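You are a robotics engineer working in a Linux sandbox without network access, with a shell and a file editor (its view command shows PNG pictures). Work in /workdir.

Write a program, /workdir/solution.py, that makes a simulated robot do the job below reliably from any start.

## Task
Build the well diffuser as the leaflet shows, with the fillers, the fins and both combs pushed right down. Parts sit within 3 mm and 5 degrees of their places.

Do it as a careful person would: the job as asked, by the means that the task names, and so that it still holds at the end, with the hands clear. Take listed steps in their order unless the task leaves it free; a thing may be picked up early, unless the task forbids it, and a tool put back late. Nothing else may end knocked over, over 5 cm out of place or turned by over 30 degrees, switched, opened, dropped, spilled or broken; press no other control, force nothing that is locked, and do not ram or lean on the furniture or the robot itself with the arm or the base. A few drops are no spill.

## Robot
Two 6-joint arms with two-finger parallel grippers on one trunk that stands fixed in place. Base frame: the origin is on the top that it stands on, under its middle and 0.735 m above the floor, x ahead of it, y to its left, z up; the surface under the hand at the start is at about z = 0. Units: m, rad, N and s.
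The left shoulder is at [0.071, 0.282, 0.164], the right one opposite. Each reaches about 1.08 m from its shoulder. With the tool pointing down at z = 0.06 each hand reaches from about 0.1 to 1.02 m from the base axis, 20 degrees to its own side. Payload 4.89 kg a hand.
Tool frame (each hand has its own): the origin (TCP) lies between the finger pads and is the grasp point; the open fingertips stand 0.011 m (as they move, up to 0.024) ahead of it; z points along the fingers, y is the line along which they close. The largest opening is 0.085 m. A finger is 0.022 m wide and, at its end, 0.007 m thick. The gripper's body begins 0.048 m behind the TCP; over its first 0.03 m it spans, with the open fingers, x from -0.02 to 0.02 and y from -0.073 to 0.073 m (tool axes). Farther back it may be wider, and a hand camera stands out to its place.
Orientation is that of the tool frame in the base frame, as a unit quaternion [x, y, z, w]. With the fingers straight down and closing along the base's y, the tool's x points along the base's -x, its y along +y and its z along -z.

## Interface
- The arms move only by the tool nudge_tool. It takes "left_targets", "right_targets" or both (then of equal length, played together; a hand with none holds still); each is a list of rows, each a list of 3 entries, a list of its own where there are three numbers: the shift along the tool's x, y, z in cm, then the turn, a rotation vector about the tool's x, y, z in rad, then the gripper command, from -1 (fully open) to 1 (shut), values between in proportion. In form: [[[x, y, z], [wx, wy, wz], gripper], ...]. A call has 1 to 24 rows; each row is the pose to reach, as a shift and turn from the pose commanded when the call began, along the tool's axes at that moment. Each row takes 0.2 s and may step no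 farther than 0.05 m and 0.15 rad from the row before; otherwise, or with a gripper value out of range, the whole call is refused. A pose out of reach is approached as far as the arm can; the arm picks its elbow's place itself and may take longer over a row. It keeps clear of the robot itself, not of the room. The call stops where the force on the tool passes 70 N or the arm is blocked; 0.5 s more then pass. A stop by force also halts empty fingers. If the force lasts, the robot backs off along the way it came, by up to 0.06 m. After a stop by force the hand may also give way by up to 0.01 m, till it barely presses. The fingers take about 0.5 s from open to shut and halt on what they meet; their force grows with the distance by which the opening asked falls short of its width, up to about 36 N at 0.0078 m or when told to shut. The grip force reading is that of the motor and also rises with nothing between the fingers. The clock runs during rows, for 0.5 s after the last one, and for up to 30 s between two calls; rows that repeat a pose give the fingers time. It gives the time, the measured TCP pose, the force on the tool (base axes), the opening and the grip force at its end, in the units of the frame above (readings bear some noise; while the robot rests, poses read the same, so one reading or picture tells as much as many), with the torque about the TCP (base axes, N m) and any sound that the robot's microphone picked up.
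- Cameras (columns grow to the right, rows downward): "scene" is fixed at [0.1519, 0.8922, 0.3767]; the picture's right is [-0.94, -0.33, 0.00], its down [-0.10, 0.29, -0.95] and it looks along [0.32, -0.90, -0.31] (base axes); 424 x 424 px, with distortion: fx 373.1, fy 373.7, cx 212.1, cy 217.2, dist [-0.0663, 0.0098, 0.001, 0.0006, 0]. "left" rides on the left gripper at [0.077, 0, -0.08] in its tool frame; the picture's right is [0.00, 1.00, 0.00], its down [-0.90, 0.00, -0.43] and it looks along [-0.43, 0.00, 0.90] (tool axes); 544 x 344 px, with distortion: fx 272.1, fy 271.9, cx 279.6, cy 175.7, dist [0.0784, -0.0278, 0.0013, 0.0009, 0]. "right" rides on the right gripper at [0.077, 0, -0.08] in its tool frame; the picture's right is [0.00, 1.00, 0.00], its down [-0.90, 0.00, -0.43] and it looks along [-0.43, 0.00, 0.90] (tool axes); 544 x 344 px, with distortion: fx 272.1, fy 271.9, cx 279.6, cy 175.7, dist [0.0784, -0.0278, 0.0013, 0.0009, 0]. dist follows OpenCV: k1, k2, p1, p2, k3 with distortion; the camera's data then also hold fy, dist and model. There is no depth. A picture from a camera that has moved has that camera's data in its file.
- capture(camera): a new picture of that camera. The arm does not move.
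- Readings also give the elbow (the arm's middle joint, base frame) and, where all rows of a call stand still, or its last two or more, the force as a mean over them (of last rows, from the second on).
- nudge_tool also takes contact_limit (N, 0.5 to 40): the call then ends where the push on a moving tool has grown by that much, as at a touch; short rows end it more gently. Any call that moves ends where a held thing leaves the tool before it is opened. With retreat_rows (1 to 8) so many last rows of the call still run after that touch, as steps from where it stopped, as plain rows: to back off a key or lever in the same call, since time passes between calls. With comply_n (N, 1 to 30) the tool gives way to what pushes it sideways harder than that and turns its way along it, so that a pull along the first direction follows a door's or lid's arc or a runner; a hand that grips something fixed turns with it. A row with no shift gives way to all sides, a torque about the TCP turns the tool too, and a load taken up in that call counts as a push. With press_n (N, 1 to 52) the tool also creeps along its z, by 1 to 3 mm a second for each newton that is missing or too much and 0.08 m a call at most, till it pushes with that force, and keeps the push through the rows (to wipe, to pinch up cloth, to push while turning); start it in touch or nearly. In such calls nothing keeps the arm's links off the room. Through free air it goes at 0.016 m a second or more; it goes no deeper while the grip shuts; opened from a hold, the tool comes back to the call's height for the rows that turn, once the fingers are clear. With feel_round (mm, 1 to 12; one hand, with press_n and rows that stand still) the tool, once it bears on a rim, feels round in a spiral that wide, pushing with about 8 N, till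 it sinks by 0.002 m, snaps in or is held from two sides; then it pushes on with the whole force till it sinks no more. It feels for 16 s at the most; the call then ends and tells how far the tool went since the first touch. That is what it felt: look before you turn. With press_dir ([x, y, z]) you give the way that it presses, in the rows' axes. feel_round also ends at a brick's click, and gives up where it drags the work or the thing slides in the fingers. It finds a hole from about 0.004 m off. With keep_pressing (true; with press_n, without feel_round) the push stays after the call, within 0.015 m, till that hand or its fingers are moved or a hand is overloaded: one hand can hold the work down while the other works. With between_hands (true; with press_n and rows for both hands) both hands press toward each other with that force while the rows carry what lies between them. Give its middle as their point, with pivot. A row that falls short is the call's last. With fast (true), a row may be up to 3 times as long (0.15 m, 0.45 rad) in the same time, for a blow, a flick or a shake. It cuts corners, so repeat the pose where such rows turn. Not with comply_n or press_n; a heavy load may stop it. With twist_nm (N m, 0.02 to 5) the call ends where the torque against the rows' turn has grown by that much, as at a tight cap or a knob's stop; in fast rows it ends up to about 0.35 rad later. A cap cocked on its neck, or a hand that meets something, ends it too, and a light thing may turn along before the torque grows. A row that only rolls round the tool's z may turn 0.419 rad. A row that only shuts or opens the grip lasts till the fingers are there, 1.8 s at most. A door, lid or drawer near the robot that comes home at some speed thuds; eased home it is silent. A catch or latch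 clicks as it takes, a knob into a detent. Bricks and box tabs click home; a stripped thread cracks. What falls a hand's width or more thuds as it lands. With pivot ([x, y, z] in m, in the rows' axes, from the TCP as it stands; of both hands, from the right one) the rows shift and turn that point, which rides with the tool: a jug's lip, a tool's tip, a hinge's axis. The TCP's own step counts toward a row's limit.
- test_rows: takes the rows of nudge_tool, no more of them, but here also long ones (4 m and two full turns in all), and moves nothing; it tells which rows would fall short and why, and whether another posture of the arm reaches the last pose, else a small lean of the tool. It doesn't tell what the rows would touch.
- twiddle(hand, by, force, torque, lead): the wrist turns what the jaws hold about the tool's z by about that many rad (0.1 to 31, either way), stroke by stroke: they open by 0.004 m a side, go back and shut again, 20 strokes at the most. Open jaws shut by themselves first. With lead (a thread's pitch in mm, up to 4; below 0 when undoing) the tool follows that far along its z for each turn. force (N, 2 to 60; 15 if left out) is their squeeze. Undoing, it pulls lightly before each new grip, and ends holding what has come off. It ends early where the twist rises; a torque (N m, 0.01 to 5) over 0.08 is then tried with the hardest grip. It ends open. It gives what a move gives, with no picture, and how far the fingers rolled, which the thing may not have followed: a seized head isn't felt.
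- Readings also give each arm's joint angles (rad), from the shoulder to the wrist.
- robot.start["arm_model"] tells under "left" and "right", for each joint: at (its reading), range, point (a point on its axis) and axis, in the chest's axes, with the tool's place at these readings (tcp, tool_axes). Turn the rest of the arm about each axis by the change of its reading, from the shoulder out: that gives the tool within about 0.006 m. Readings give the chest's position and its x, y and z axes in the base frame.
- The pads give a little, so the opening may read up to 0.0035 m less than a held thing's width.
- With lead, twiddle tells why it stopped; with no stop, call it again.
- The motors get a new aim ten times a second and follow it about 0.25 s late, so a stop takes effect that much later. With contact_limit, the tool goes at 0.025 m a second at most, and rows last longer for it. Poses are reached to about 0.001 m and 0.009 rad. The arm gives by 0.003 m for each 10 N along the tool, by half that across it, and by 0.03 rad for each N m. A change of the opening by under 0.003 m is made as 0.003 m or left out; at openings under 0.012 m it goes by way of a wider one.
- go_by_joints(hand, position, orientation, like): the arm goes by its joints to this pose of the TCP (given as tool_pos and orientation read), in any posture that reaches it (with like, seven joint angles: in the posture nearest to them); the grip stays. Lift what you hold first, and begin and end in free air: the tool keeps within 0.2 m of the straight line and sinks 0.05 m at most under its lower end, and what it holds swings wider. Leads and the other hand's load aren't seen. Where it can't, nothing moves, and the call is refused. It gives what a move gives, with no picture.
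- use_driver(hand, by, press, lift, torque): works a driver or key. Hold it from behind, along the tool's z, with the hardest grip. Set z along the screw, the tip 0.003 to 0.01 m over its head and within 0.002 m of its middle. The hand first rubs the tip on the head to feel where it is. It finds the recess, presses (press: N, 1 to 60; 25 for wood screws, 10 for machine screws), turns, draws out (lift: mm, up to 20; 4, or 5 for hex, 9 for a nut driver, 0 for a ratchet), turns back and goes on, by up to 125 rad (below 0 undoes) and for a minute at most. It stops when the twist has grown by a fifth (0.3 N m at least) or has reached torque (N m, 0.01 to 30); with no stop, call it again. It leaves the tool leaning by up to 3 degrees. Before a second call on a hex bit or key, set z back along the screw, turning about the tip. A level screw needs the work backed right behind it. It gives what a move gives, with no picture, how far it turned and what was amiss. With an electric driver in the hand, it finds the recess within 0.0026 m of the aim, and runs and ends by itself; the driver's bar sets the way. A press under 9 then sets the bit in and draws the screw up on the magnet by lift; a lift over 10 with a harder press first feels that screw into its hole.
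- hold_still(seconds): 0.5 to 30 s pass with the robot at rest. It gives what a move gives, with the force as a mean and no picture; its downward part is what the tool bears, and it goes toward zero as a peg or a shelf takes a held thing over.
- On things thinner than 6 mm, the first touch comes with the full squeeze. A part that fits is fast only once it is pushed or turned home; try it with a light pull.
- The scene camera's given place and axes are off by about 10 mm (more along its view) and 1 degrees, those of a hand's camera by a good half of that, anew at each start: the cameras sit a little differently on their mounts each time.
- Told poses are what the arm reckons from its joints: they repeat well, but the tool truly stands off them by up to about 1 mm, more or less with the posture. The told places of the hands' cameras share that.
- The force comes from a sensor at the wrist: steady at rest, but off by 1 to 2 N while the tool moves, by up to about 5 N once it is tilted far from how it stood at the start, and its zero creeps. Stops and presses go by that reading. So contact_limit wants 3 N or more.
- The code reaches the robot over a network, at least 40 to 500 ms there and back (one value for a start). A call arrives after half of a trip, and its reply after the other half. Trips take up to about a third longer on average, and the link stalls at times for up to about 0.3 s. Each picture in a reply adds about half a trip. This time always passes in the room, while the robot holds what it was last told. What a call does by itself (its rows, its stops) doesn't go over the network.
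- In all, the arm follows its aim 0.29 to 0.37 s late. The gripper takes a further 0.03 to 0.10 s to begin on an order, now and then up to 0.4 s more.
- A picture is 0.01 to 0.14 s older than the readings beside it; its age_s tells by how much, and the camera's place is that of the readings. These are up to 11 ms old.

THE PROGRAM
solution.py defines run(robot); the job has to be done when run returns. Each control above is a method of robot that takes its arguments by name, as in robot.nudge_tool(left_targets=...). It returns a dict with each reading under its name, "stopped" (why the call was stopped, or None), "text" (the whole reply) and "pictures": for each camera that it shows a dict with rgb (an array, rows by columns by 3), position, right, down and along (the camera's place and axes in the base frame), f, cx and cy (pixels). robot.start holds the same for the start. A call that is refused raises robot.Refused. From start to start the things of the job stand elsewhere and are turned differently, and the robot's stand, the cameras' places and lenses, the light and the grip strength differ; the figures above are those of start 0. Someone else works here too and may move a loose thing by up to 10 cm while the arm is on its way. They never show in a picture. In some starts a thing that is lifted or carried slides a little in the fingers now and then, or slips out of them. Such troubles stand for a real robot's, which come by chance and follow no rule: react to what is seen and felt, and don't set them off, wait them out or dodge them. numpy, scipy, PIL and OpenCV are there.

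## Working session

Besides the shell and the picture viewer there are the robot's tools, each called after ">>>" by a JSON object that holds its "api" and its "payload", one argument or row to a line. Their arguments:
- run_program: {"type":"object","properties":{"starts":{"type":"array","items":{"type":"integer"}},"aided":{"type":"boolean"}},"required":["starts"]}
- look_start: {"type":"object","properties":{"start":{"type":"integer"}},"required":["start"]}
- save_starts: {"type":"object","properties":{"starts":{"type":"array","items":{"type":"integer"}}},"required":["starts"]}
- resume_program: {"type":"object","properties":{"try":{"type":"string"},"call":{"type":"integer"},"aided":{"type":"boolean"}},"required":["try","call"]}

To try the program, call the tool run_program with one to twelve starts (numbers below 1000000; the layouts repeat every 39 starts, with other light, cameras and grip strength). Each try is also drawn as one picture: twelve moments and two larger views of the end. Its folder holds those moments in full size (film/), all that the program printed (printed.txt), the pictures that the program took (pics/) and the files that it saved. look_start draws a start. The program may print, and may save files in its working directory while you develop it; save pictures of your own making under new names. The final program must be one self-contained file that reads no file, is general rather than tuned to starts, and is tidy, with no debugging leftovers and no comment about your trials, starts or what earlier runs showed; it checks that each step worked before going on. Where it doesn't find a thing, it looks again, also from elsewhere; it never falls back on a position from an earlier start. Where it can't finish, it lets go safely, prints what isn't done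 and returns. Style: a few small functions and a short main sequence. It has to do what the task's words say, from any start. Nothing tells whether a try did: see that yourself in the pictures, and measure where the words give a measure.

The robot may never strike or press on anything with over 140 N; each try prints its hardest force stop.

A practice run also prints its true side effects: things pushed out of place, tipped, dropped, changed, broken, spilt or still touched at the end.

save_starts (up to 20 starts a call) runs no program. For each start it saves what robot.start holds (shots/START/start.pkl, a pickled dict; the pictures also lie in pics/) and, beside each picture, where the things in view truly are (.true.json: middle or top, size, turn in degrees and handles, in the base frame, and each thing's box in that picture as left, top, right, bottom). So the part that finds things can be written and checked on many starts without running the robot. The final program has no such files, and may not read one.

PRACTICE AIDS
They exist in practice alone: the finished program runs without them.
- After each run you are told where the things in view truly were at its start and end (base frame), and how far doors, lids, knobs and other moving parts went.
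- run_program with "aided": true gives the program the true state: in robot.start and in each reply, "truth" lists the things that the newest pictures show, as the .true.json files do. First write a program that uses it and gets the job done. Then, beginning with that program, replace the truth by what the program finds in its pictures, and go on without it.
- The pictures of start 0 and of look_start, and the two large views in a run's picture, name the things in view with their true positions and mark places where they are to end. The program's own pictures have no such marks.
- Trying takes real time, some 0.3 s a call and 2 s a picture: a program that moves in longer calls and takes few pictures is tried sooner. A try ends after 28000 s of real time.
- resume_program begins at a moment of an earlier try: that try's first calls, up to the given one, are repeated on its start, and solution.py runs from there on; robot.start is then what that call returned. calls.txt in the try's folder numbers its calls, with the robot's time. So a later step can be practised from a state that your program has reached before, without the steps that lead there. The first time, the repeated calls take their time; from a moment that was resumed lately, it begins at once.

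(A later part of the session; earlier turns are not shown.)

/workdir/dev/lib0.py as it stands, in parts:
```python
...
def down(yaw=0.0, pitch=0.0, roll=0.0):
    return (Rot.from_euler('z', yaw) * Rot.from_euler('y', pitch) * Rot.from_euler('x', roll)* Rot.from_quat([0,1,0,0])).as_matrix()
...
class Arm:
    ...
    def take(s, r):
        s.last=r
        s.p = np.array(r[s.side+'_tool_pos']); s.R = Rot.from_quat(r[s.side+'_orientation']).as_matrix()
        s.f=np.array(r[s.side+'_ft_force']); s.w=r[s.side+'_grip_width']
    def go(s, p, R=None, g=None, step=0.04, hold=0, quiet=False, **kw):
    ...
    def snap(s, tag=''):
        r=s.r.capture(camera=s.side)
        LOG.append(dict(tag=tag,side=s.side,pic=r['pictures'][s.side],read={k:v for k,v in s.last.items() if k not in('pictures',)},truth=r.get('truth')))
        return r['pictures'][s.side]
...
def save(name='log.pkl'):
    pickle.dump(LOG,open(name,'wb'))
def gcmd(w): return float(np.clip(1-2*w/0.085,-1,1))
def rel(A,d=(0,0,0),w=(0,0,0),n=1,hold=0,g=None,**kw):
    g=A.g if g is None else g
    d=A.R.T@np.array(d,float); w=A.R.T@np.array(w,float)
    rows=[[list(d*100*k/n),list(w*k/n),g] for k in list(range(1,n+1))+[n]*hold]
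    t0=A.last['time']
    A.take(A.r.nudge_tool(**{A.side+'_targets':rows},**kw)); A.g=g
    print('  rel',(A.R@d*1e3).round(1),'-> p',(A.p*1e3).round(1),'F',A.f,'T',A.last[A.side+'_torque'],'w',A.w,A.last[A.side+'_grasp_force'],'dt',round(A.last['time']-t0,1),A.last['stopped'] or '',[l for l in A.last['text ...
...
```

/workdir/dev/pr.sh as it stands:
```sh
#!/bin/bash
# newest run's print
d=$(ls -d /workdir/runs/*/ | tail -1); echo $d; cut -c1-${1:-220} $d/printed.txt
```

>>> {"api": "run_program", "payload": {
  "starts": [7]
}}

```text
start 7: the program ran to its end; ended at 102 s after 95 calls; force stops 0; side effects: none; picture: runs/008_start7/film.png
truly, at the start (base frame, m): grooved backboard middle [0.291, -0.005, 0.016], turned 94.0 degrees; low well filler middle [0.134, -0.13, 0.012], turned -73.0 degrees; low well filler middle [0.226, -0.256, 0.012], turned -105.0 degrees; middling well filler middle [0.257, -0.333, 0.018], turned 91.0 degrees; middling well filler middle [0.475, -0.303, 0.018], turned 176.0 degrees; high well filler middle [0.365, -0.231, 0.024], turned -82.0 degrees; plywood fin middle [0.3, 0.429, 0.045], turned -6.0 degrees; plywood fin middle [0.297, 0.401, 0.045], turned -6.0 degrees; plywood fin middle [0.295, 0.374, 0.045], turned -6.0 degrees; plywood fin middle [0.292, 0.346, 0.045], turned -6.0 degrees; plywood fin middle [0.289, 0.318, 0.045], turned -6.0 degrees; plywood fin middle [0.287, 0.29, 0.045], turned -6.0 degrees; plywood fin middle [0.284, 0.262, 0.045], turned -6.0 degrees; plywood fin middle [0.281, 0.234, 0.045], turned -6.0 degrees; walnut comb middle [0.368, -0.425, 0.04], turned -21.0 degrees; walnut comb middle [0.355, -0.458, 0.04], turned -21.0 degrees
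truly, at the end (base frame, m): grooved backboard middle [0.291, -0.005, 0.016], turned 94.0 degrees; low well filler middle [0.134, -0.13, 0.012], turned -73.0 degrees; low well filler middle [0.226, -0.256, 0.012], turned -105.0 degrees; middling well filler middle [0.257, -0.333, 0.018], turned 91.0 degrees; middling well filler middle [0.475, -0.303, 0.018], turned 176.0 degrees; high well filler middle [0.365, -0.231, 0.024], turned -82.0 degrees; plywood fin middle [0.3, 0.429, 0.045], turned -6.0 degrees; plywood fin middle [0.297, 0.401, 0.045], turned -6.0 degrees; plywood fin middle [0.295, 0.374, 0.045], turned -6.0 degrees; plywood fin middle [0.292, 0.346, 0.045], turned -6.0 degrees; plywood fin middle [0.289, 0.318, 0.045], turned -6.0 degrees; plywood fin middle [0.287, 0.29, 0.045], turned -6.0 degrees; plywood fin middle [0.284, 0.262, 0.045], turned -6.0 degrees; plywood fin middle [0.281, 0.234, 0.045], turned -6.0 degrees; walnut comb middle [0.368, -0.425, 0.04], turned -21.0 degrees; walnut comb middle [0.355, -0.458, 0.04], turned -21.0 degrees
52]
cmd [5.5 1.2 2.5] [28. 26. 39.] got [5.7 1.2 2.4] [29. 34. 37.] base [-5.6 -1.7 -2.4] [ 15  14   0 -16 -41  21  52]
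cmd [5.8 1.3 2.5] [28. 26. 42.] got [5.7 1.2 2.4] [29. 34. 37.] base [-5.6 -1.7 -2.4] [ 15  14   0 -16 -41  21  52]
cmd [6.1 1.3 2.5] [28. 26. 45.] got [6.4 1.8 2.4] [29. 34. 45.] base [-6.5 -1.5 -2.4] [ 15  12   0 -16 -41  21  61]
comply
cmd [6.4 1.3 2.5] [28. 26. 48.] got [6.4 1.8 2.4] [29. 34. 45.] base [-6.5 -1.5 -2.4] [ 15  12   0 -16 -42  21  61]
cmd [6.7 1.3 2.5] [28. 26. 51.] got [6.4 1.8 2.4] [29. 34. 45.] base [-6.5 -1.5 -2.4] [ 15  12   0 -16 -42  21  61]
cmd [7.  1.3 2.5] [28. 26. 54.] got [6.4 1.8 2.4] [27. 34. 53.] base [-6.5 -1.5 -2.4] [ 15  12   0 -16 -42  19  69]
cmd [7.3 1.3 2.5] [28. 26. 57.] got [7.5 2.3 2.7] [29. 34. 53.] base [-7.7 -1.6 -2.7] [ 17  10   0 -14 -42  19  71]
cmd [7.6 1.4 2.5] [28. 26. 60.] got [7.5 2.3 2.7] [27. 34. 53.] base [-7.7 -1.6 -2.7] [ 17  10   0 -14 -42  19  71]
cmd [7.9 1.4 2.5] [28. 26. 63.] got [8.  1.3 2.5] [27. 34. 62.] base [-7.6 -2.7 -2.5] [ 15   9   0 -12 -42  19  78]
fast
cmd [8.2 1.4 2.5] [28. 26. 66.] got [8.  1.3 2.5] [27. 34. 62.] base [-7.6 -2.7 -2.5] [ 15   9   0 -12 -42  19  78]
cmd [8.5 1.4 2.5] [28. 26. 69.] got [8.9 1.7 2.6] [27. 34. 62.] base [-8.6 -2.8 -2.6] [ 17   7   0 -11 -42  19  80]
cmd [8.8 1.4 2.5] [28. 26. 72.] got [8.9 1.7 2.6] [27. 34. 72.] base [-8.6 -2.8 -2.6] [ 17   7   0 -11 -42  19  89]
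cmd [9.1 1.5 2.4] [28. 26. 75.] got [8.9 1.7 2.6] [27. 34. 72.] base [-8.6 -2.8 -2.6] [ 17   7   0 -11 -42  19  89]
cmd [9.4 1.5 2.4] [28. 26. 78.] got [8.9 1.7 2.6] [27. 34. 72.] base [-8.6 -2.8 -2.6] [ 17   7   0 -11 -42  19  89]
cmd [9.7 1.5 2.4] [28. 26. 81.] got [9.6 2.2 2.8] [27. 34. 80.] base [-9.5 -2.7 -2.8] [ 19   5   0  -9 -42  19  97]
pivot
cmd [10.   1.5  2.4] [28. 26. 84.] got [9.6 2.2 2.8] [27. 34. 80.] base [-9.5 -2.7 -2.8] [ 17   5   0  -9 -42  19  97]
cmd [10.3  1.5  2.4] [28. 26. 87.] got [9.6 2.2 2.8] [27. 34. 80.] base [-9.5 -2.7 -2.8] [ 17   5   0  -9 -42  19  97]
cmd [10.6  1.6  2.4] [28. 26. 90.] got [11.   2.   2.9] [30. 28. 88.] base [-10.6  -3.5  -2.9] [ 21   0   0  -2 -34  25 110]
cmd [10.9  1.6  2.4] [28. 26. 93.] got [11.   2.   2.9] [30. 28. 88.] base [-10.6  -3.5  -2.9] [ 21   0   0  -2 -34  25 110]
cmd [11.2  1.6  2.4] [28. 26. 96.] got [11.   2.   2.9] [30. 28. 88.] base [-10.6  -3.5  -2.9] [ 21   0   0  -2 -34  25 110]
cmd [11.5  1.7  2.4] [28. 26. 99.] got [12.   2.7  2.7] [30. 28. 96.] base [-11.8  -3.4  -2.7] [ 22  -2   0   0 -35  23 120]
```

```bash
cd /workdir; dev/pr.sh | head -72
```

```text
/workdir/runs/008_start7/
right cmd [ 0.33 -0.05  0.2 ] err mm [ 0.1 -0.2  0. ] mrad [-1. -4. -1.] F [0.6 0.  0.2] T [0.01, 0.08, 0.0] w 0.0851 0.0 
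cmd [0.3 0.  0. ] [0. 0. 0.] got [0.  0.  0.1] [-2.  1.  0.] base [ 0.   0.  -0.1] [-2 -2  0  0 -2 -3 -2]
cmd [0.6 0.  0. ] [0. 0. 0.] got [0.  0.  0.1] [-2.  1.  0.] base [ 0.   0.  -0.1] [-2 -2  0  0 -2 -3 -2]
cmd [0.9 0.  0. ] [0. 0. 0.] got [ 1.2  0.5 -0. ] [-2.  1.  0.] base [-1.3 -0.1  0. ] [ 0 -2  0  2 -2 -3  0]
cmd [1.2 0.  0. ] [0. 0. 0.] got [ 1.2  0.5 -0. ] [-2.  1.  0.] base [-1.3 -0.1  0. ] [ 0 -2  0  2 -2 -3  0]
cmd [1.5 0.  0. ] [0. 0. 0.] got [ 1.2  0.5 -0. ] [-2.  1.  0.] base [-1.3 -0.1  0. ] [ 0 -2  0  2 -2 -3  0]
cmd [1.8 0.  0. ] [0. 0. 0.] got [ 1.8 -0.4  0.1] [-2.  1.  0.] base [-1.4 -1.2 -0.1] [-2 -5  0  3 -2 -3 -2]
cmd [2.1 0.  0. ] [0. 0. 0.] got [ 2.4  0.3 -0.1] [-2.  1.  0.] base [-2.3 -0.9  0.1] [-2 -5  0  5 -2 -3  0]
cmd [2.4 0.  0. ] [0. 0. 0.] got [ 2.4  0.3 -0.1] [-2.  1.  0.] base [-2.3 -0.9  0.1] [-2 -5  0  5 -2 -3  0]
cmd [2.7 0.  0. ] [0. 0. 0.] got [ 2.4  0.3 -0.1] [-2.  1.  0.] base [-2.3 -0.9  0.1] [-2 -5  0  3 -2 -3  0]
cmd [2.7 0.3 0. ] [0. 0. 0.] got [ 2.4  0.3 -0.1] [-2.  1.  0.] base [-2.3 -0.9  0.1] [-2 -5  0  5 -2 -3  0]
cmd [2.7 0.6 0. ] [0. 0. 0.] got [ 2.4  0.3 -0.1] [-2.  1.  0.] base [-2.3 -0.9  0.1] [-2 -5  0  3 -2 -3  0]
cmd [2.7 0.9 0. ] [0. 0. 0.] got [2.7 1.8 0.1] [-2.  1.  0.] base [-3.2  0.3 -0.1] [ 2 -5  0  3 -2 -3  3]
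cmd [2.7 1.2 0. ] [0. 0. 0.] got [2.8 1.8 0.1] [-2.  1.  0.] base [-3.3  0.2 -0.1] [ 2 -5  0  3 -2 -3  3]
cmd [2.7 1.5 0. ] [0. 0. 0.] got [2.7 1.7 0.1] [-2.  1.  0.] base [-3.2  0.2 -0.1] [ 2 -5  0  3 -2 -3  3]
cmd [2.7 1.8 0. ] [0. 0. 0.] got [2.8 1.8 0.1] [-2.  1.  0.] base [-3.3  0.2 -0.1] [ 2 -5  0  3 -2 -3  3]
cmd [2.7 2.1 0. ] [0. 0. 0.] got [2.5 2.6 0.1] [-2.  1.  0.] base [-3.4  1.1 -0.1] [ 3 -4  0  2 -2 -3  5]
cmd [2.7 2.4 0. ] [0. 0. 0.] got [2.5 2.5 0.1] [-2.  1.  0.] base [-3.4  1.  -0.1] [ 3 -4  0  2 -2 -3  5]
cmd [2.7 2.7 0. ] [0. 0. 0.] got [3.2 3.  0.1] [-2.  1.  0.] base [-4.3  1.1 -0.1] [ 5 -5  0  3  0 -3  7]
cmd [2.7 2.7 0.3] [0. 0. 0.] got [3.2 3.  0.1] [-2.  1.  0.] base [-4.2  1.1 -0.1] [ 5 -5  0  3 -2 -3  7]
cmd [2.7 2.7 0.6] [0. 0. 0.] got [3.2 2.9 0.1] [-2.  1.  0.] base [-4.2  1.  -0.1] [ 5 -5  0  3 -2 -3  5]
cmd [2.7 2.7 0.9] [0. 0. 0.] got [3.2 3.  1.3] [-2.  1.  0.] base [-4.2  1.1 -1.3] [ 5 -4  0  5  1 -3  5]
cmd [2.7 2.7 1.2] [0. 0. 0.] got [3.2 2.9 1.3] [-2.  1.  0.] base [-4.2  1.  -1.3] [ 5 -4  0  5  1 -3  5]
cmd [2.7 2.7 1.5] [0. 0. 0.] got [3.2 2.9 1.3] [-2.  1.  0.] base [-4.2  1.  -1.3] [ 5 -4  0  5  1 -3  5]
cmd [2.7 2.7 1.8] [0. 0. 0.] got [3.2 2.9 1.3] [-2.  1.  0.] base [-4.2  1.  -1.3] [ 5 -4  0  5  1 -3  5]
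cmd [2.7 2.7 2.1] [0. 0. 0.] got [3.2 3.  2.4] [-2.  1.  0.] base [-4.2  1.1 -2.4] [ 5 -2  0  7  5 -3  5]
cmd [2.7 2.7 2.4] [0. 0. 0.] got [3.2 3.  2.3] [-2.  1.  0.] base [-4.2  1.1 -2.3] [ 5 -2  0  7  5 -3  5]
cmd [2.7 2.7 2.7] [0. 0. 0.] got [3.2 2.9 2.3] [-2.  1.  0.] base [-4.2  1.  -2.3] [ 5 -2  0  7  5 -3  5]
cmd [2.7 2.7 2.7] [3. 0. 0.] got [3.2 3.  2.3] [-2.  1.  0.] base [-4.2  1.1 -2.3] [ 5 -2  0  7  5 -3  5]
cmd [2.7 2.7 2.7] [ 6. -0.  0.] got [3.2 3.  2.3] [5. 5. 2.] base [-4.2  1.1 -2.3] [ 8  2  0  2 -2  6 10]
cmd [2.7 2.7 2.7] [ 9. -0.  0.] got [3.2 3.  2.4] [ 5.  5. -0.] base [-4.2  1.1 -2.4] [ 8  2  0  2 -2  4 10]
cmd [2.7 2.7 2.7] [12.  0.  0.] got [3.2 3.  2.4] [ 5.  5. -0.] base [-4.2  1.1 -2.4] [ 8  2  0  2 -2  4 10]
cmd [2.7 2.7 2.7] [15.  0.  0.] got [3.2 3.  2.4] [ 5.  5. -0.] base [-4.2  1.1 -2.4] [ 8  2  0  2 -2  4 10]
cmd [2.7 2.7 2.7] [18. -0.  0.] got [3.2 3.2 2.3] [16.  2. -0.] base [-4.3  1.3 -2.3] [15  3  0  2  0 16 17]
cmd [2.7 2.7 2.7] [21. -0.  0.] got [3.2 3.2 2.4] [16.  2. -0.] base [-4.3  1.3 -2.4] [15  3  0  2  0 16 17]
cmd [2.7 2.7 2.7] [24. -0. -0.] got [3.2 3.2 2.4] [16.  2. -0.] base [-4.3  1.3 -2.4] [15  3  0  2  0 16 17]
cmd [2.7 2.7 2.7] [27.  0. -0.] got [3.2 3.3 2.4] [25.  6. -0.] base [-4.4  1.3 -2.4] [21  7  0 -4 -7 23 21]
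cmd [2.7 2.7 2.7] [27.  3.  0.] got [3.2 3.2 2.4] [25.  6. -0.] base [-4.3  1.3 -2.4] [21  7  0 -4 -6 23 21]
cmd [2.7 2.7 2.7] [27.  6.  0.] got [3.1 3.3 2.4] [25.  6. -0.] base [-4.3  1.4 -2.4] [21  7  0 -4 -6 23 21]
cmd [2.7 2.7 2.7] [27.  9.  0.] got [3.1 3.2 2.4] [19. 13. -0.] base [-4.2  1.3 -2.4] [ 17  10   0  -9 -14  18  17]
cmd [2.7 2.7 2.7] [27. 12.  0.] got [3.  3.2 2.4] [19. 13. -0.] base [-4.2  1.4 -2.4] [ 17  10   0  -9 -14  18  17]
cmd [2.7 2.7 2.7] [27. 15.  0.] got [3.  3.2 2.4] [19. 13. -0.] base [-4.2  1.4 -2.4] [ 17  10   0  -9 -14  18  17]
cmd [2.7 2.7 2.7] [27. 18.  0.] got [3.  3.3 2.4] [29. 18. -0.] base [-4.2  1.5 -2.4] [ 21  14   0 -14 -21  25  22]
cmd [2.7 2.7 2.7] [27. 21.  0.] got [3.  3.3 2.5] [22. 26. -0.] base [-4.2  1.5 -2.5] [ 17  16   0 -18 -30  19  19]
cmd [2.7 2.7 2.7] [27. 24.  0.] got [3.  3.3 2.5] [22. 26. -0.] base [-4.2  1.5 -2.5] [ 17  16   0 -18 -30  19  19]
cmd [2.7 2.7 2.7] [27. 27.  0.] got [3.  3.3 2.5] [22. 26. -0.] base [-4.2  1.5 -2.5] [ 17  16   0 -18 -30  19  19]
cmd [2.7 2.7 2.7] [27. 27.  3.] got [3.  3.3 2.5] [22. 26. -0.] base [-4.2  1.5 -2.5] [ 17  16   0 -18 -30  19  19]
cmd [2.7 2.7 2.7] [27. 27.  6.] got [2.9 3.3 2.5] [22. 26. -0.] base [-4.1  1.5 -2.5] [ 17  16   0 -18 -30  19  19]
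cmd [2.7 2.7 2.7] [27. 27.  9.] got [2.9 3.3 2.5] [22. 26.  8.] base [-4.1  1.5 -2.5] [ 17  16   0 -18 -30  19  28]
cmd [2.7 2.7 2.7] [27. 27. 12.] got [2.9 3.3 2.5] [22. 26.  8.] base [-4.1  1.5 -2.5] [ 17  16   0 -18 -30  19  28]
cmd [2.7 2.7 2.7] [27. 27. 15.] got [3.  3.3 2.5] [22. 26.  8.] base [-4.2  1.5 -2.5] [ 17  16   0 -18 -30  19  28]
cmd [2.7 2.7 2.7] [27. 27. 18.] got [3.  3.3 2.5] [22. 26. 18.] base [-4.2  1.5 -2.5] [ 17  16   0 -18 -30  19  36]
cmd [2.7 2.7 2.7] [27. 27. 21.] got [3.  3.3 2.5] [22. 26. 16.] base [-4.2  1.5 -2.5] [ 17  16   0 -18 -30  19  36]
cmd [2.7 2.7 2.7] [27. 27. 24.] got [3.  3.3 2.5] [22. 26. 16.] base [-4.2  1.5 -2.5] [ 17  16   0 -18 -30  19  36]
cmd [2.7 2.7 2.7] [27. 27. 27.] got [3.  3.3 2.6] [24. 27. 27.] base [-4.2  1.5 -2.6] [ 17  17   0 -18 -30  19  45]
out and back
cmd [ 2.4  3.  -7.3] [27. 27. 27.] got [ 2.8  3.2 -7.2] [23. 24. 27.] base [-4.   1.5  7.2] [ 17   7   0 -35 -56  19  45]
cmd [2.7 2.7 2.7] [27. 27. 27.] got [3.2 3.3 2.3] [22. 26. 25.] base [-4.4  1.4 -2.3] [ 17  16   0 -18 -32  19  45]
cmd [ 2.4  3.  -7.3] [27. 27. 27.] got [ 2.4  2.9 -7.2] [23. 24. 27.] base [-3.5  1.4  7.2] [ 15   9   0 -37 -56  18  43]
cmd [2.7 2.7 2.7] [27. 27. 27.] got [3.  3.2 3.2] [22. 26. 27.] base [-4.2  1.4 -3.2] [ 17  17   0 -18 -30  19  45]
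cmd [ 2.4  3.  -7.3] [27. 27. 27.] got [ 3.1  3.2 -7.2] [23. 24. 27.] base [-4.3  1.3  7.2] [ 17   7   0 -35 -56  19  45]
cmd [2.7 2.7 2.7] [27. 27. 27.] got [2.8 3.  3. ] [24. 29. 27.] base [-3.9  1.3 -3. ] [ 17  17   0 -18 -30  19  43]
cmd [ 2.4  3.  -7.3] [27. 27. 27.] got [ 2.3  2.7 -7.2] [24. 29. 27.] base [-3.4  1.3  7.2] [ 15   9   0 -37 -60  18  43]
cmd [2.7 2.7 2.7] [27. 27. 27.] got [2.5 2.9 2.6] [24. 29. 27.] base [-3.6  1.3 -2.6] [ 17  17   0 -19 -34  19  43]
cmd [ 5.3  6.1 -7.3] [57. 57. 57.] got [ 5.7  6.3 -7.6] [54. 57. 57.] base [-8.   2.8  7.6] [  38   28    0  -65 -103   40   96]
cmd [3.1 2.3 2.7] [27. 27. 27.] got [3.5 2.4 2.3] [25. 33. 27.] base [-4.2  0.4 -2.3] [ 15  17   0 -21 -39  18  41]
cmd [ 5.8  5.7 -7.3] [57. 57. 57.] got [ 5.6  5.4 -7.7] [57. 60. 55.] base [-7.5  2.1  7.7] [  36   28    0  -65 -107   42   94]
cmd [3.5 2.  2.6] [27. 27. 27.] got [4.  2.9 2. ] [27. 34. 29.] base [-4.9  0.6 -2. ] [ 17  17   0 -23 -42  21  45]
cmd [ 6.2  5.3 -7.4] [57. 57. 57.] got [ 6.1  5.2 -7.7] [54. 57. 53.] base [-7.9  1.6  7.7] [  36   26    0  -63 -105   40   90]
cmd [3.9 1.6 2.6] [27. 27. 27.] got [4.6 1.7 2.4] [25. 33. 25.] base [-4.9 -0.7 -2.4] [ 14  14   0 -18 -39  19  38]
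cmd [ 6.6  4.9 -7.4] [57. 57. 57.] got [ 6.5  4.5 -7.9] [57. 60. 55.] base [-7.9  0.8  7.9] [  35   24    0  -63 -107   42   92]
```

```bash
cd /workdir; cat dev/lib0.py - > solution.py <<'E'
def run(robot):
    rng=np.random.default_rng(0)
    L,R = Arm(robot,'left'),Arm(robot,'right')
    R.go([0.33,-0.25,0.2],down(0.5))
    cp=R.p.copy();cR=[R.R.copy()]
    def seq(poses,**kw):
        rows=[[list(cR[0].T@(p-cp)*100),list(Rot.from_matrix(cR[0].T@Q).as_rotvec()),-1] for p,Q in poses]
        R.take(robot.nudge_tool(right_targets=rows,**kw)); cp[:]=poses[-1][0]; cR[0]=poses[-1][1]
        return np.r_[R.p-cp,Rot.from_matrix(R.R@cR[0].T).as_rotvec()]*1e3
    p0=cp.copy();R0=cR[0].copy()
    for name,d,w,h,kw in [('4',.004,.03,1,{}),('8',.008,.07,1,{}),('8h3',.008,.07,3,{}),('20',.02,.08,2,{}),('fast',.008,.07,2,dict(fast=True))]:
        E=[]
        for k in range(10):
            p=p0+rng.uniform(-1,1,3)*1e-3; Q=Rot.from_rotvec(rng.uniform(-1,1,3)*.005).as_matrix()@R0
            off=(p+d,Rot.from_rotvec([w*.9]*3).as_matrix()@Q)
            E.append(seq([off]*h+[(p,Q)],**kw))
        E=np.array(E); print(name,'mean',E.mean(0).round(2),'std',E.std(0).round(2))
    T=robot.start['truth']
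    def trials(A,b,Rb,z,n,sp,dz,tag):
        for k in range(n):
            o=rng.uniform(-1,1,2)*sp; p=np.r_[b+Rb[:2,:2]@o,z]
            A.go(p,Rb,quiet=True)
            A.go(p,Rb,quiet=True)
            e0=np.r_[Rb.T@(A.p-np.r_[b,z]),Rot.from_matrix(Rb.T@A.R).as_rotvec()]*1e3; f0=A.f
            rows=[[list(A.R.T@np.array([0,0,-dz*j/3])*100),[0,0,0],1] for j in (1,2,3,3)]
            A.take(robot.nudge_tool(**{A.side+'_targets':rows}))
            e1=np.r_[Rb.T@(A.p-np.r_[b,z]),Rot.from_matrix(Rb.T@A.R).as_rotvec()]*1e3
            print(tag,*e0.round(1),'|',*e1.round(1),'|',*(Rb.T@(A.f-f0)).round(1),*(Rb.T@A.last[A.side+'_torque']).round(2))
            rows=[[list(A.R.T@np.array([0,0,dz*j/2])*100),[0,0,0],1] for j in (1,2)]
            A.take(robot.nudge_tool(**{A.side+'_targets':rows}))
            if k%10==0: A.snap(tag)
    f=[t for t in T if 'high' in t['name']][0]; c=np.array(f['centre']); Rg=down(np.radians(f['yaw']+90))
    R.go([c[0],c[1],0.12],Rg,gcmd(0.045))
    R.go([c[0],c[1],0.056],Rg); rel(R,g=1,hold=2); R.snap('grasp')
    R.go([c[0],c[1],0.15],Rg)
    b=np.array([0.29062,-0.00554]); yaw=1.6375-np.pi/2; Rb=down(yaw)
    R.go([b[0],b[1],0.15],Rb)
    trials(R,b,Rb,0.056+0.032+0.001,50,0.003,0.005,'filler')
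    R.go([b[0],b[1],0.15],Rb); R.go([c[0],c[1],0.15],Rg); R.go([c[0],c[1],0.056],Rg); rel(R,g=gcmd(0.045),hold=2); R.go([c[0],c[1],0.2],Rg)
    f=[t for t in T if 'fin' in t['name']][-1]; c=np.array(f['centre'])+[0.0007,-0.0007,0]; Rg=down(np.radians(f['yaw']))
    L.go([0.33,0.27,0.3],down())
    L.go([c[0],c[1],0.15],Rg,gcmd(0.02))
    L.go([c[0],c[1],0.082],Rg); rel(L,g=1,hold=2); L.snap('grasp')
    L.go([c[0],c[1],0.18],Rg)
    yaw=1.645-np.pi/2; Rb=down(yaw); b=np.array([0.29174,-0.005955])+0.119*np.array([-np.sin(yaw),np.cos(yaw)])
    L.go([b[0],b[1],0.18],Rb)
    trials(L,b,Rb,0.082+0.012,80,0.0013,0.005,'fin')
    save()
E
```

```text
(no output)
```

>>> {"api": "run_program", "payload": {
  "starts": [7],
  "aided": true
}}

```text
start 7: the program ran to its end; ended at 758 s after 602 calls; force stops 0; side effects: well fin8 is still touched; picture: runs/009_start7/film.png
truly, at the start (base frame, m): grooved backboard middle [0.291, -0.005, 0.016], turned 94.0 degrees; low well filler middle [0.134, -0.13, 0.012], turned -73.0 degrees; low well filler middle [0.226, -0.256, 0.012], turned -105.0 degrees; middling well filler middle [0.257, -0.333, 0.018], turned 91.0 degrees; middling well filler middle [0.475, -0.303, 0.018], turned 176.0 degrees; high well filler middle [0.365, -0.231, 0.024], turned -82.0 degrees; plywood fin middle [0.3, 0.429, 0.045], turned -6.0 degrees; plywood fin middle [0.297, 0.401, 0.045], turned -6.0 degrees; plywood fin middle [0.295, 0.374, 0.045], turned -6.0 degrees; plywood fin middle [0.292, 0.346, 0.045], turned -6.0 degrees; plywood fin middle [0.289, 0.318, 0.045], turned -6.0 degrees; plywood fin middle [0.287, 0.29, 0.045], turned -6.0 degrees; plywood fin middle [0.284, 0.262, 0.045], turned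 -6.0 degrees; plywood fin middle [0.281, 0.234, 0.045], turned -6.0 degrees; walnut comb middle [0.368, -0.425, 0.04], turned -21.0 degrees; walnut comb middle [0.355, -0.458, 0.04], turned -21.0 degrees
truly, at the end (base frame, m): grooved backboard middle [0.29, -0.008, 0.016], turned 94.0 degrees; low well filler middle [0.134, -0.13, 0.012], turned -73.0 degrees; low well filler middle [0.226, -0.256, 0.012], turned -105.0 degrees; middling well filler middle [0.257, -0.333, 0.018], turned 91.0 degrees; middling well filler middle [0.475, -0.303, 0.018], turned 176.0 degrees; high well filler middle [0.365, -0.232, 0.024], turned -82.0 degrees; plywood fin middle [0.3, 0.429, 0.045], turned -6.0 degrees; plywood fin middle [0.297, 0.401, 0.045], turned -6.0 degrees; plywood fin middle [0.295, 0.373, 0.045], turned -6.0 degrees; plywood fin middle [0.292, 0.346, 0.045], turned -6.0 degrees; plywood fin middle [0.289, 0.318, 0.045], turned -6.0 degrees; plywood fin middle [0.284, 0.262, 0.045], turned -6.0 degrees; plywood fin middle [0.281, 0.113, 0.058], turned 4.0 degrees; walnut comb middle [0.368, -0.425, 0.04], turned -21.0 degrees; walnut comb middle [0.355, -0.458, 0.04], turned -21.0 degrees; slotted fin holder middle [0.291, 0.332, 0.013], turned -96.0 degrees
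1 0.2 | 1.8 0.5 -9.6 -0.08 0.13 -0.02
fin -1.5 1.0 -0.3 -2.0 -0.1 0.2 | -1.2 0.7 2.2 -2.0 -0.1 0.2 | 1.2 0.6 -6.0 -0.03 0.05 -0.02
fin 0.9 1.3 0.0 -2.0 -0.1 0.2 | 0.6 0.8 2.1 -2.0 -0.1 0.2 | 0.7 0.6 -5.9 -0.03 0.23 -0.01
fin -0.2 0.1 0.6 -2.0 -0.1 0.2 | -0.4 -0.1 2.3 -2.0 -0.1 0.2 | 1.2 0.5 -8.7 0.01 0.14 0.0
fin 0.4 -0.5 -0.2 -2.0 -0.1 0.2 | 0.2 -0.4 2.5 -2.0 -0.1 0.2 | 2.1 0.7 -9.9 -0.06 0.12 -0.02
fin -0.7 1.9 0.7 6.0 0.2 0.2 | -0.9 1.4 2.5 6.0 0.2 0.2 | 2.0 1.2 -8.9 -0.11 0.06 -0.01
fin 0.1 0.3 0.7 -2.0 -0.1 0.2 | -0.4 -0.0 2.5 -2.0 -0.1 0.2 | 0.9 0.3 -9.2 -0.06 0.24 -0.02
fin -0.2 -0.8 0.8 6.0 0.2 0.2 | -0.2 -0.6 4.1 10.1 -1.6 2.2 | -2.0 -1.0 -2.6 0.11 0.01 0.04
fin 0.4 0.8 0.7 -2.0 -0.1 0.2 | 0.1 0.6 2.6 -2.0 -0.1 0.2 | 2.0 1.1 -8.3 0.0 0.09 -0.01
fin -0.9 -1.9 0.8 -2.0 -0.1 0.2 | -0.9 -1.9 5.0 -2.0 -0.1 2.2 | 1.0 -0.5 -0.4 -0.0 0.04 0.06
fin -0.3 1.1 -0.5 -2.0 -0.1 0.2 | -0.1 1.2 2.2 -2.0 -0.1 0.2 | 0.9 0.1 -6.5 -0.04 0.08 -0.02
fin 1.1 -0.7 0.6 -2.0 -0.1 0.2 | 1.0 -0.9 2.1 -4.0 -0.1 0.2 | 2.1 0.8 -9.6 -0.04 0.16 -0.02
fin -0.2 -0.3 -0.2 5.9 2.2 0.2 | -0.2 0.4 2.5 10.1 -1.6 0.2 | 2.0 -0.3 -7.5 0.09 0.07 0.0
fin 1.2 1.2 -0.2 -2.0 -0.1 0.2 | 1.1 0.9 2.6 -2.0 -0.1 0.2 | 1.6 -0.4 -8.3 -0.09 0.14 -0.02
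fin 0.4 -1.2 -0.3 2.0 0.1 0.2 | 0.0 -1.2 3.3 7.8 4.3 2.2 | -0.8 -0.4 -4.8 -0.01 0.28 0.02
fin -0.7 -0.4 0.3 -2.0 -0.1 0.2 | -1.0 -0.8 2.5 -1.8 -6.1 -1.8 | 1.3 -0.1 -6.2 -0.09 0.09 -0.03
fin -0.3 0.5 0.0 -2.2 5.9 0.2 | -0.2 0.3 2.6 -2.0 -0.1 -1.8 | 1.3 1.0 -7.1 0.04 0.03 -0.02
fin -0.1 0.6 0.3 -2.2 5.9 0.2 | -1.0 0.4 2.5 -4.0 -0.1 0.2 | 0.6 0.4 -7.8 -0.05 0.01 -0.02
fin 1.3 -0.3 -0.2 -1.9 -4.1 0.2 | 0.3 -0.7 2.6 -1.9 -2.1 0.2 | 1.1 1.1 -7.3 0.0 0.12 -0.02
fin -0.1 0.3 -0.4 -1.9 -4.1 0.2 | -0.1 0.3 2.6 -1.9 -4.1 0.2 | 0.7 1.1 -8.2 -0.0 0.16 0.0
fin 1.0 -0.5 0.1 -1.9 -4.1 0.2 | 0.6 -0.9 2.6 -1.9 -4.1 0.2 | 1.0 0.2 -5.9 -0.09 0.18 -0.03
fin -0.7 1.2 -0.4 7.8 6.3 0.2 | -0.8 0.8 2.6 8.0 0.3 0.2 | 1.6 0.9 -4.9 -0.08 -0.07 -0.06
fin 0.5 1.9 0.3 -1.9 -4.1 0.2 | 0.1 1.3 2.6 -1.9 -2.1 0.2 | 1.2 0.2 -5.8 -0.12 0.18 -0.02
fin 0.1 -0.3 0.2 -1.9 -4.1 0.2 | -0.8 -0.7 2.7 -1.9 -4.1 0.2 | 1.0 0.6 -6.1 -0.03 0.14 -0.03
fin 0.1 -0.8 0.1 -2.2 5.9 0.2 | 0.5 -0.7 2.5 -4.0 -0.1 -1.8 | 1.4 -0.7 -5.6 -0.05 0.09 0.0
fin 0.5 -0.4 -0.3 6.3 -7.8 0.2 | 0.2 -0.9 3.3 6.3 -7.8 0.2 | 0.7 -0.7 -2.6 -0.02 -0.06 -0.01
fin 1.4 -0.7 0.1 -4.1 1.9 -1.8 | 1.4 -0.7 2.3 -4.0 -0.1 -1.8 | 1.1 0.7 -5.2 0.0 0.08 -0.02
fin 0.6 0.2 -0.1 5.9 2.2 8.2 | 0.2 0.4 2.5 6.0 0.2 8.2 | 0.7 0.1 -5.0 -0.06 0.12 -0.03
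```

```bash
cd /workdir; dev/pr.sh | grep -E "mean|rel"; python3 - <<'E'
import glob,numpy as np,cv2
d=sorted(glob.glob('/workdir/runs/*/'))[-1]
im=np.full((600,1200,3),255,np.uint8)
for j,(tag,h,s) in enumerate([('filler',.056,70),('fin',.074,130)]):
    A=np.array([[float(x) for x in l.replace('|','').split()[1:]] for l in open(d+'printed.txt') if l.startswith(tag+' ')])
    x=A[:,0]+h*A[:,4]; y=A[:,1]-h*A[:,3]
    for k in range(-4,5):
        cv2.line(im,(600*j+300+k*s,0),(600*j+300+k*s,600),(200,200,200) if k else (0,0,0)) if abs(k*s)<300 else 0; cv2.line(im,(600*j,300+k*s),(600*j+600,300+k*s),(200,200,200) if k else (0,0,0))
    for a,xx,yy in zip(A,x,y):
        ok=a[8]>3.6
        p=(int(600*j+300+xx*s),int(300+yy*s)); cv2.circle(im,p,5,(0,160,0) if ok else (0,0,255),-1); cv2.putText(im,f"{a[5]:.0f}/{a[8]:.1f}",(p[0]+5,p[1]),0,.4,(0,0,0))
cv2.imwrite('/workdir/dev/m.png',im)
E
```

```text
4 mean [ 0.39 -0.26  0.41 -2.15  2.98  3.4 ] std [0.17 0.24 0.25 1.81 2.55 1.82]
8 mean [ 0.47 -0.31  0.32 -1.63  2.2   3.2 ] std [0.28 0.31 0.26 3.   1.27 1.2 ]
8h3 mean [ 0.51 -0.26  0.22 -1.16  3.49  2.44] std [0.28 0.33 0.18 1.82 1.77 2.22]
20 mean [ 0.71 -0.52 -0.05 -1.03  3.37  4.35] std [0.21 0.2  0.23 2.78 2.04 2.06]
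fast mean [ 0.53 -0.38  0.2   0.14  4.28  3.36] std [0.28 0.35 0.26 2.35 2.96 2.15]
  rel [0. 0. 0.] -> p [ 365.4 -230.9   56.4] F [-0.8  0.1  0.8] T [-0.02, -0.09, -0.01] w 0.0285 23.2 dt 1.6  []
  rel [0. 0. 0.] -> p [ 365.4 -231.2   56.2] F [-0.9  0.2 -0.1] T [0.0, -0.12, 0.01] w 0.0448 0.2 dt 1.6  []
  rel [0. 0. 0.] -> p [282.4 233.3  82.7] F [0.4 0.4 0.9] T [-0.02, 0.03, 0.03] w 0.004 20.3 dt 1.8  []
```

View /workdir/dev/m.png

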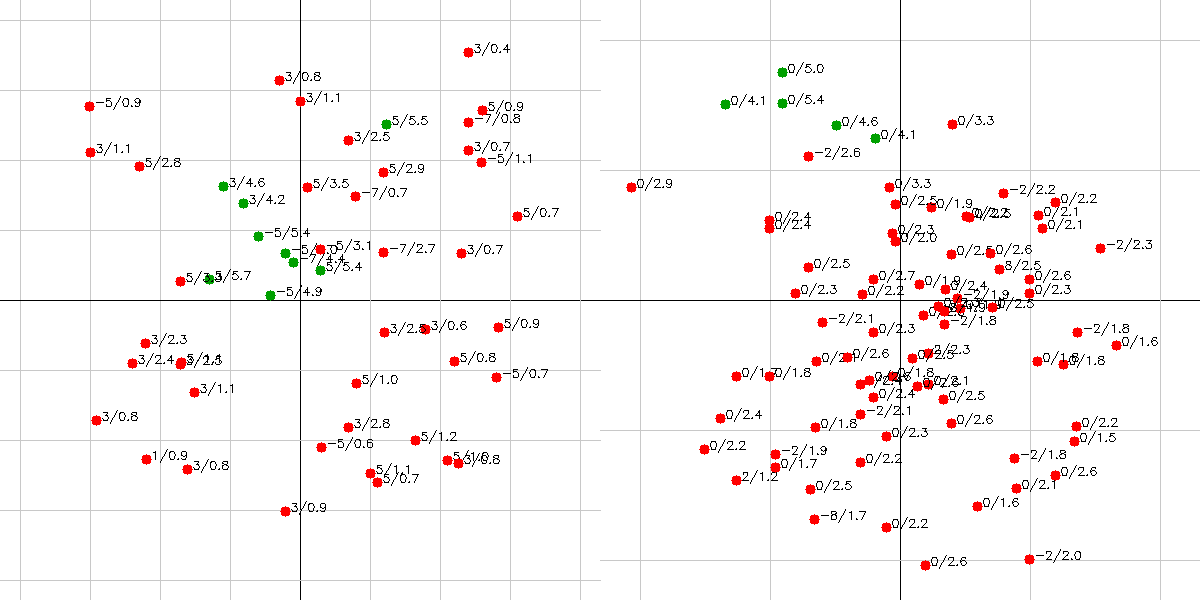

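```bash
cd /workdir; mkdir -p src; cat > src/a_base.py <<'E'
import cv2
import numpy as np
from scipy import ndimage
from scipy.spatial.transform import Rotation

FULL_OPENING = 0.085
CAMERA_TILT = np.radians(25.5)


def pose(at=(0, 0, 0), turn=(0, 0, 0)):
    """A 4 x 4 pose from a place and a rotation vector."""
    T = np.eye(4)
    T[:3, :3] = Rotation.from_rotvec(turn).as_matrix()
    T[:3, 3] = at
    return T


def flat(x, y, z, yaw):
    return pose((x, y, z), (0, 0, yaw))


def shift(x=0.0, y=0.0, z=0.0):
    return pose((x, y, z))


def inv(T):
    return np.linalg.inv(T)


def apply(T, points):
    return np.asarray(points) @ T[:3, :3].T + T[:3, 3]


def turn_of(T):
    return Rotation.from_matrix(T[:3, :3]).as_rotvec()


def yaw_of(T):
    """Heading of a pose, read from its y axis so that it ignores pitch."""
    return np.arctan2(-T[0, 1], T[1, 1])


def wrap(angle):
    return (angle + np.pi) % (2 * np.pi) - np.pi


def hand_down(at, yaw=0.0, pitch=0.0, roll=0.0):
    """The tool pointing down; at yaw 0 it closes along y with its camera on the -x side."""
    T = pose(at)
    T[:3, :3] = Rotation.from_euler("ZYX", [yaw, np.pi + pitch, -roll]).as_matrix()
    return T


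def between(A, B, s):
    T = A @ pose(turn=s * turn_of(inv(A) @ B))
    T[:3, 3] = (1 - s) * A[:3, 3] + s * B[:3, 3]
    return T


CAMERA_MOUNT = pose((0.077, 0, -0.08), (0, -CAMERA_TILT, 0)) @ pose(turn=(0, 0, np.pi / 2))
E
cat > dev/lib1.py <<'E'
import pickle
LOG=[]
class Arm:
    def __init__(self, robot, side):
        self.robot, self.side = robot, side
        self.base = np.array(robot.start["arm_model"][side]["point"][0][:2])
        self.out = np.sign(self.base[1])
        self.opening = FULL_OPENING
        self.read(robot.start)

    def read(self, reply):
        get = lambda name: np.array(reply[f"{self.side}_{name}"])
        self.tool = pose(get("tool_pos"), Rotation.from_quat(get("orientation")).as_rotvec())
        self.force, self.torque = get("ft_force"), get("torque")
        self.width, self.joints = float(get("grip_width")), get("joint angles")
        self.stopped = reply["stopped"]; self.last=reply

    def rows(self, poses):
        grip = float(np.clip(1 - 2 * self.opening / FULL_OPENING, -1, 1))
        steps = [inv(self.tool) @ T for T in poses]
        return {f"{self.side}_targets": [[list(100 * S[:3, 3]), list(turn_of(S)), grip] for S in steps]}

    def move(self, *goals, pace=0.04, **options):
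        poses, last = [], self.tool
        for goal in goals:
            step = inv(last) @ goal
            n = int(max(np.linalg.norm(step[:3, 3]) / pace, np.linalg.norm(turn_of(step)) / 0.13)) + 1
            poses += [between(last, goal, (k + 1) / n) for k in range(n)]
            last = goal
        while poses:
            n = next((k for k, T in enumerate(poses[:24]) if np.linalg.norm(turn_of(inv(self.tool) @ T)) > 2.5), 24)
            self.read(self.robot.nudge_tool(**self.rows(poses[:n]), **options))
            poses = poses[n:]
            if self.stopped or np.linalg.norm(self.tool[:3,3]-(poses[0] if poses else last)[:3,3])>0.048:
                print('STOP',self.stopped,self.last['text'][-300:]); return False
        return True

    def heading(self, T):
        """Direction of the arm's plane with the tool at T."""
        wrist = apply(T, (0, 0, -0.242))[:2] - self.base
        return np.arctan2(wrist[1], wrist[0]) + self.out * np.arcsin(0.127 / max(np.linalg.norm(wrist), 0.13))

    def route(self, goal, height, start=None):
        """Waypoints up to a height, over and round the arm's own foot, and down to the goal."""
        start = self.tool if start is None else start
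        ends = []
        for T in (start, goal):
            T = T.copy()
            T[2, 3] = max(T[2, 3], height)
            radial = T[:2, 3] - self.base
            T[:2, 3] += radial * max(0, 0.25 / np.linalg.norm(radial) - 1)
            ends.append(T)
        A, B = ends
        yaws = [self.heading(T) + wrap(yaw_of(T) - self.heading(T)) for T in (start, goal)]
        tilts = [pose(turn=(0, 0, -yaw_of(T))) @ T for T in ends]
        polar = [complex(*(T[:2, 3] - self.base)) for T in ends]
        n = int(max(abs(polar[1] - polar[0]) / 0.12, abs(yaws[1] - yaws[0]) / 0.5)) + 1
        way = []
        for s in np.linspace(0, 1, n + 1):
            chord = (1 - s) * polar[0] + s * polar[1]
            least = min(0.25 + 0.4 * min(s, 1 - s), 0.32)
            if abs(np.angle(polar[1]) - np.angle(polar[0])) > 2:
                chord = abs(chord) * np.exp(1j * ((1 - s) * np.angle(polar[0]) + s * np.angle(polar[1])))
            chord *= max(1, least / abs(chord))
            T = pose(turn=(0, 0, (1 - s) * yaws[0] + s * yaws[1])) @ between(*tilts, s)
            T[:3, 3] = *(self.base + (chord.real, chord.imag)), (1 - s) * A[2, 3] + s * B[2, 3]
            way.append(T)
        return way + [goal]

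    def test(self, way):
        rows=self.rows(way)
        return self.robot.test_rows(**rows)['text']
    def can(self, way):
        return 'every row is in reach' in self.test(way)
    def travel(self, goal, height=0.2):
        way=self.route(goal,height)
        t=self.test(way)
        if 'every row' not in t: print('  cannot',self.side,goal[:3,3].round(2),t); return False
        return self.move(*way)
    def snap(self, tag=''):
        r=self.robot.capture(camera=self.side)
        LOG.append(dict(tag=tag,side=self.side,pic=r['pictures'][self.side],width=self.width,tool=self.tool,truth=r.get('truth')))
    def aim(self, at, dist, yaw, pitch, roll=0, off=0.15):
        T=hand_down((0,0,0),yaw,pitch,roll)
        T[:3,3]=np.array(at)-apply(T@CAMERA_MOUNT,dist*np.array([0,-np.sin(off),np.cos(off)]))
        return T
    def park(self):
        a=self.out*1.2
        return self.travel(hand_down((*(self.base+0.4*np.array([np.cos(a),np.sin(a)])),0.36),a),0.36)
def save(name='log.pkl'):
    pickle.dump(LOG,open(name,'wb'))
E
cat src/a_base.py dev/lib1.py - > solution.py <<'E'
def run(robot):
    L,R=Arm(robot,'left'),Arm(robot,'right')
    th={}
    def note(tr):
        for t in tr: th[(t['name'],)+tuple(np.round(t['centre'],2))]=t
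    note(robot.start['truth'])
    for A,spots in ((L,[(0.3,0.3)]),(R,[(0.26,-0.1),(0.3,-0.45),(0.22,-0.8)])):
        A.opening=0.012
        for x,y in spots:
            if A.travel(A.aim((x,y,0),0.56,0,0.35,off=0.1),0.36): A.snap('survey'); note(LOG[-1]['truth'])
        A.park()
    T=list(th.values())
    for f in [t for t in T if 'filler' in t['name']]:
        c=np.array(f['centre']); r=np.linalg.norm(c[:2]-R.base)
        if r>0.26 and c[0]>0.12: continue
        print(f['name'],c,f['yaw'],'r',r.round(3))
        for A in (R,L):
            s=''
            for flip in (0,np.pi):
                for lean in (0,-0.25,0.25,-0.5,0.5,-0.75,0.75):
                    G=hand_down((c[0],c[1],0.01),np.radians(f['yaw']+90)+flip,lean)@shift(z=-0.022)
                    t=A.test(A.route(G@shift(z=-0.09),0.2)+[G])
                    s+=f" {lean}:"+('OK' if 'every row' in t else 'p' if 'another posture' in t else '-')
                s+=' |'
            print('   ',A.side,s)
            if 'OK' in s and '0:OK' in s: break
    B=[t for t in T if 'board' in t['name']][0]
    for A in (L,R):
        c=np.array(B['centre'])
        if np.linalg.norm(c[:2]-A.base)>0.8: continue
        az=np.arctan2(*(c[:2]-A.base)[::-1])
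        for yaw,pitch,d in [(0,0.3,0.27),(1.3,0.3,0.22),(0,-0.15,0.22),(-1.3,0.3,0.22)]:
            if A.travel(A.aim(c,d,az+yaw,pitch),0.17): A.snap('board')
        names=['fin'] if A is L else ['comb','low','high']
        if A is R and np.linalg.norm(c[:2]-L.base)>0.8: names.append('fin')
        for name in names:
            F=[t for t in T if name in t['name'] and 'holder' not in t['name']]
            F=F if name in('fin','comb') else F[-1:]
            c=np.mean([t['centre'] for t in F],0); yaw=np.radians(F[0]['yaw'])+(0 if name in('fin','comb') else np.pi/2)
            yaw=wrap(2*yaw)/2
            if name=='fin':
                if A.travel(A.aim((c[0],c[1],0.08),0.2,yaw,0.2),0.2): A.snap(name)
                c=np.array(F[0]['centre'])
                if A.travel(hand_down((c[0],c[1],0.15),yaw),0.2): A.snap(name)
            elif name=='comb':
                for s in (1,-1):
                    if A.travel(A.aim((c[0],c[1],0.07),0.2,yaw+s*np.pi/2,0.2),0.2): A.snap(name); break
                if A.travel(hand_down((c[0],c[1],0.15),yaw),0.2): A.snap(name)
            else:
                A.opening=0.045
                if A.travel(hand_down((c[0],c[1],0.12),yaw),0.2): A.snap(name)
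                A.opening=0.012
        A.park()
    LOG[0]['all']=T
    save()
E
```

```text
(no output)
```

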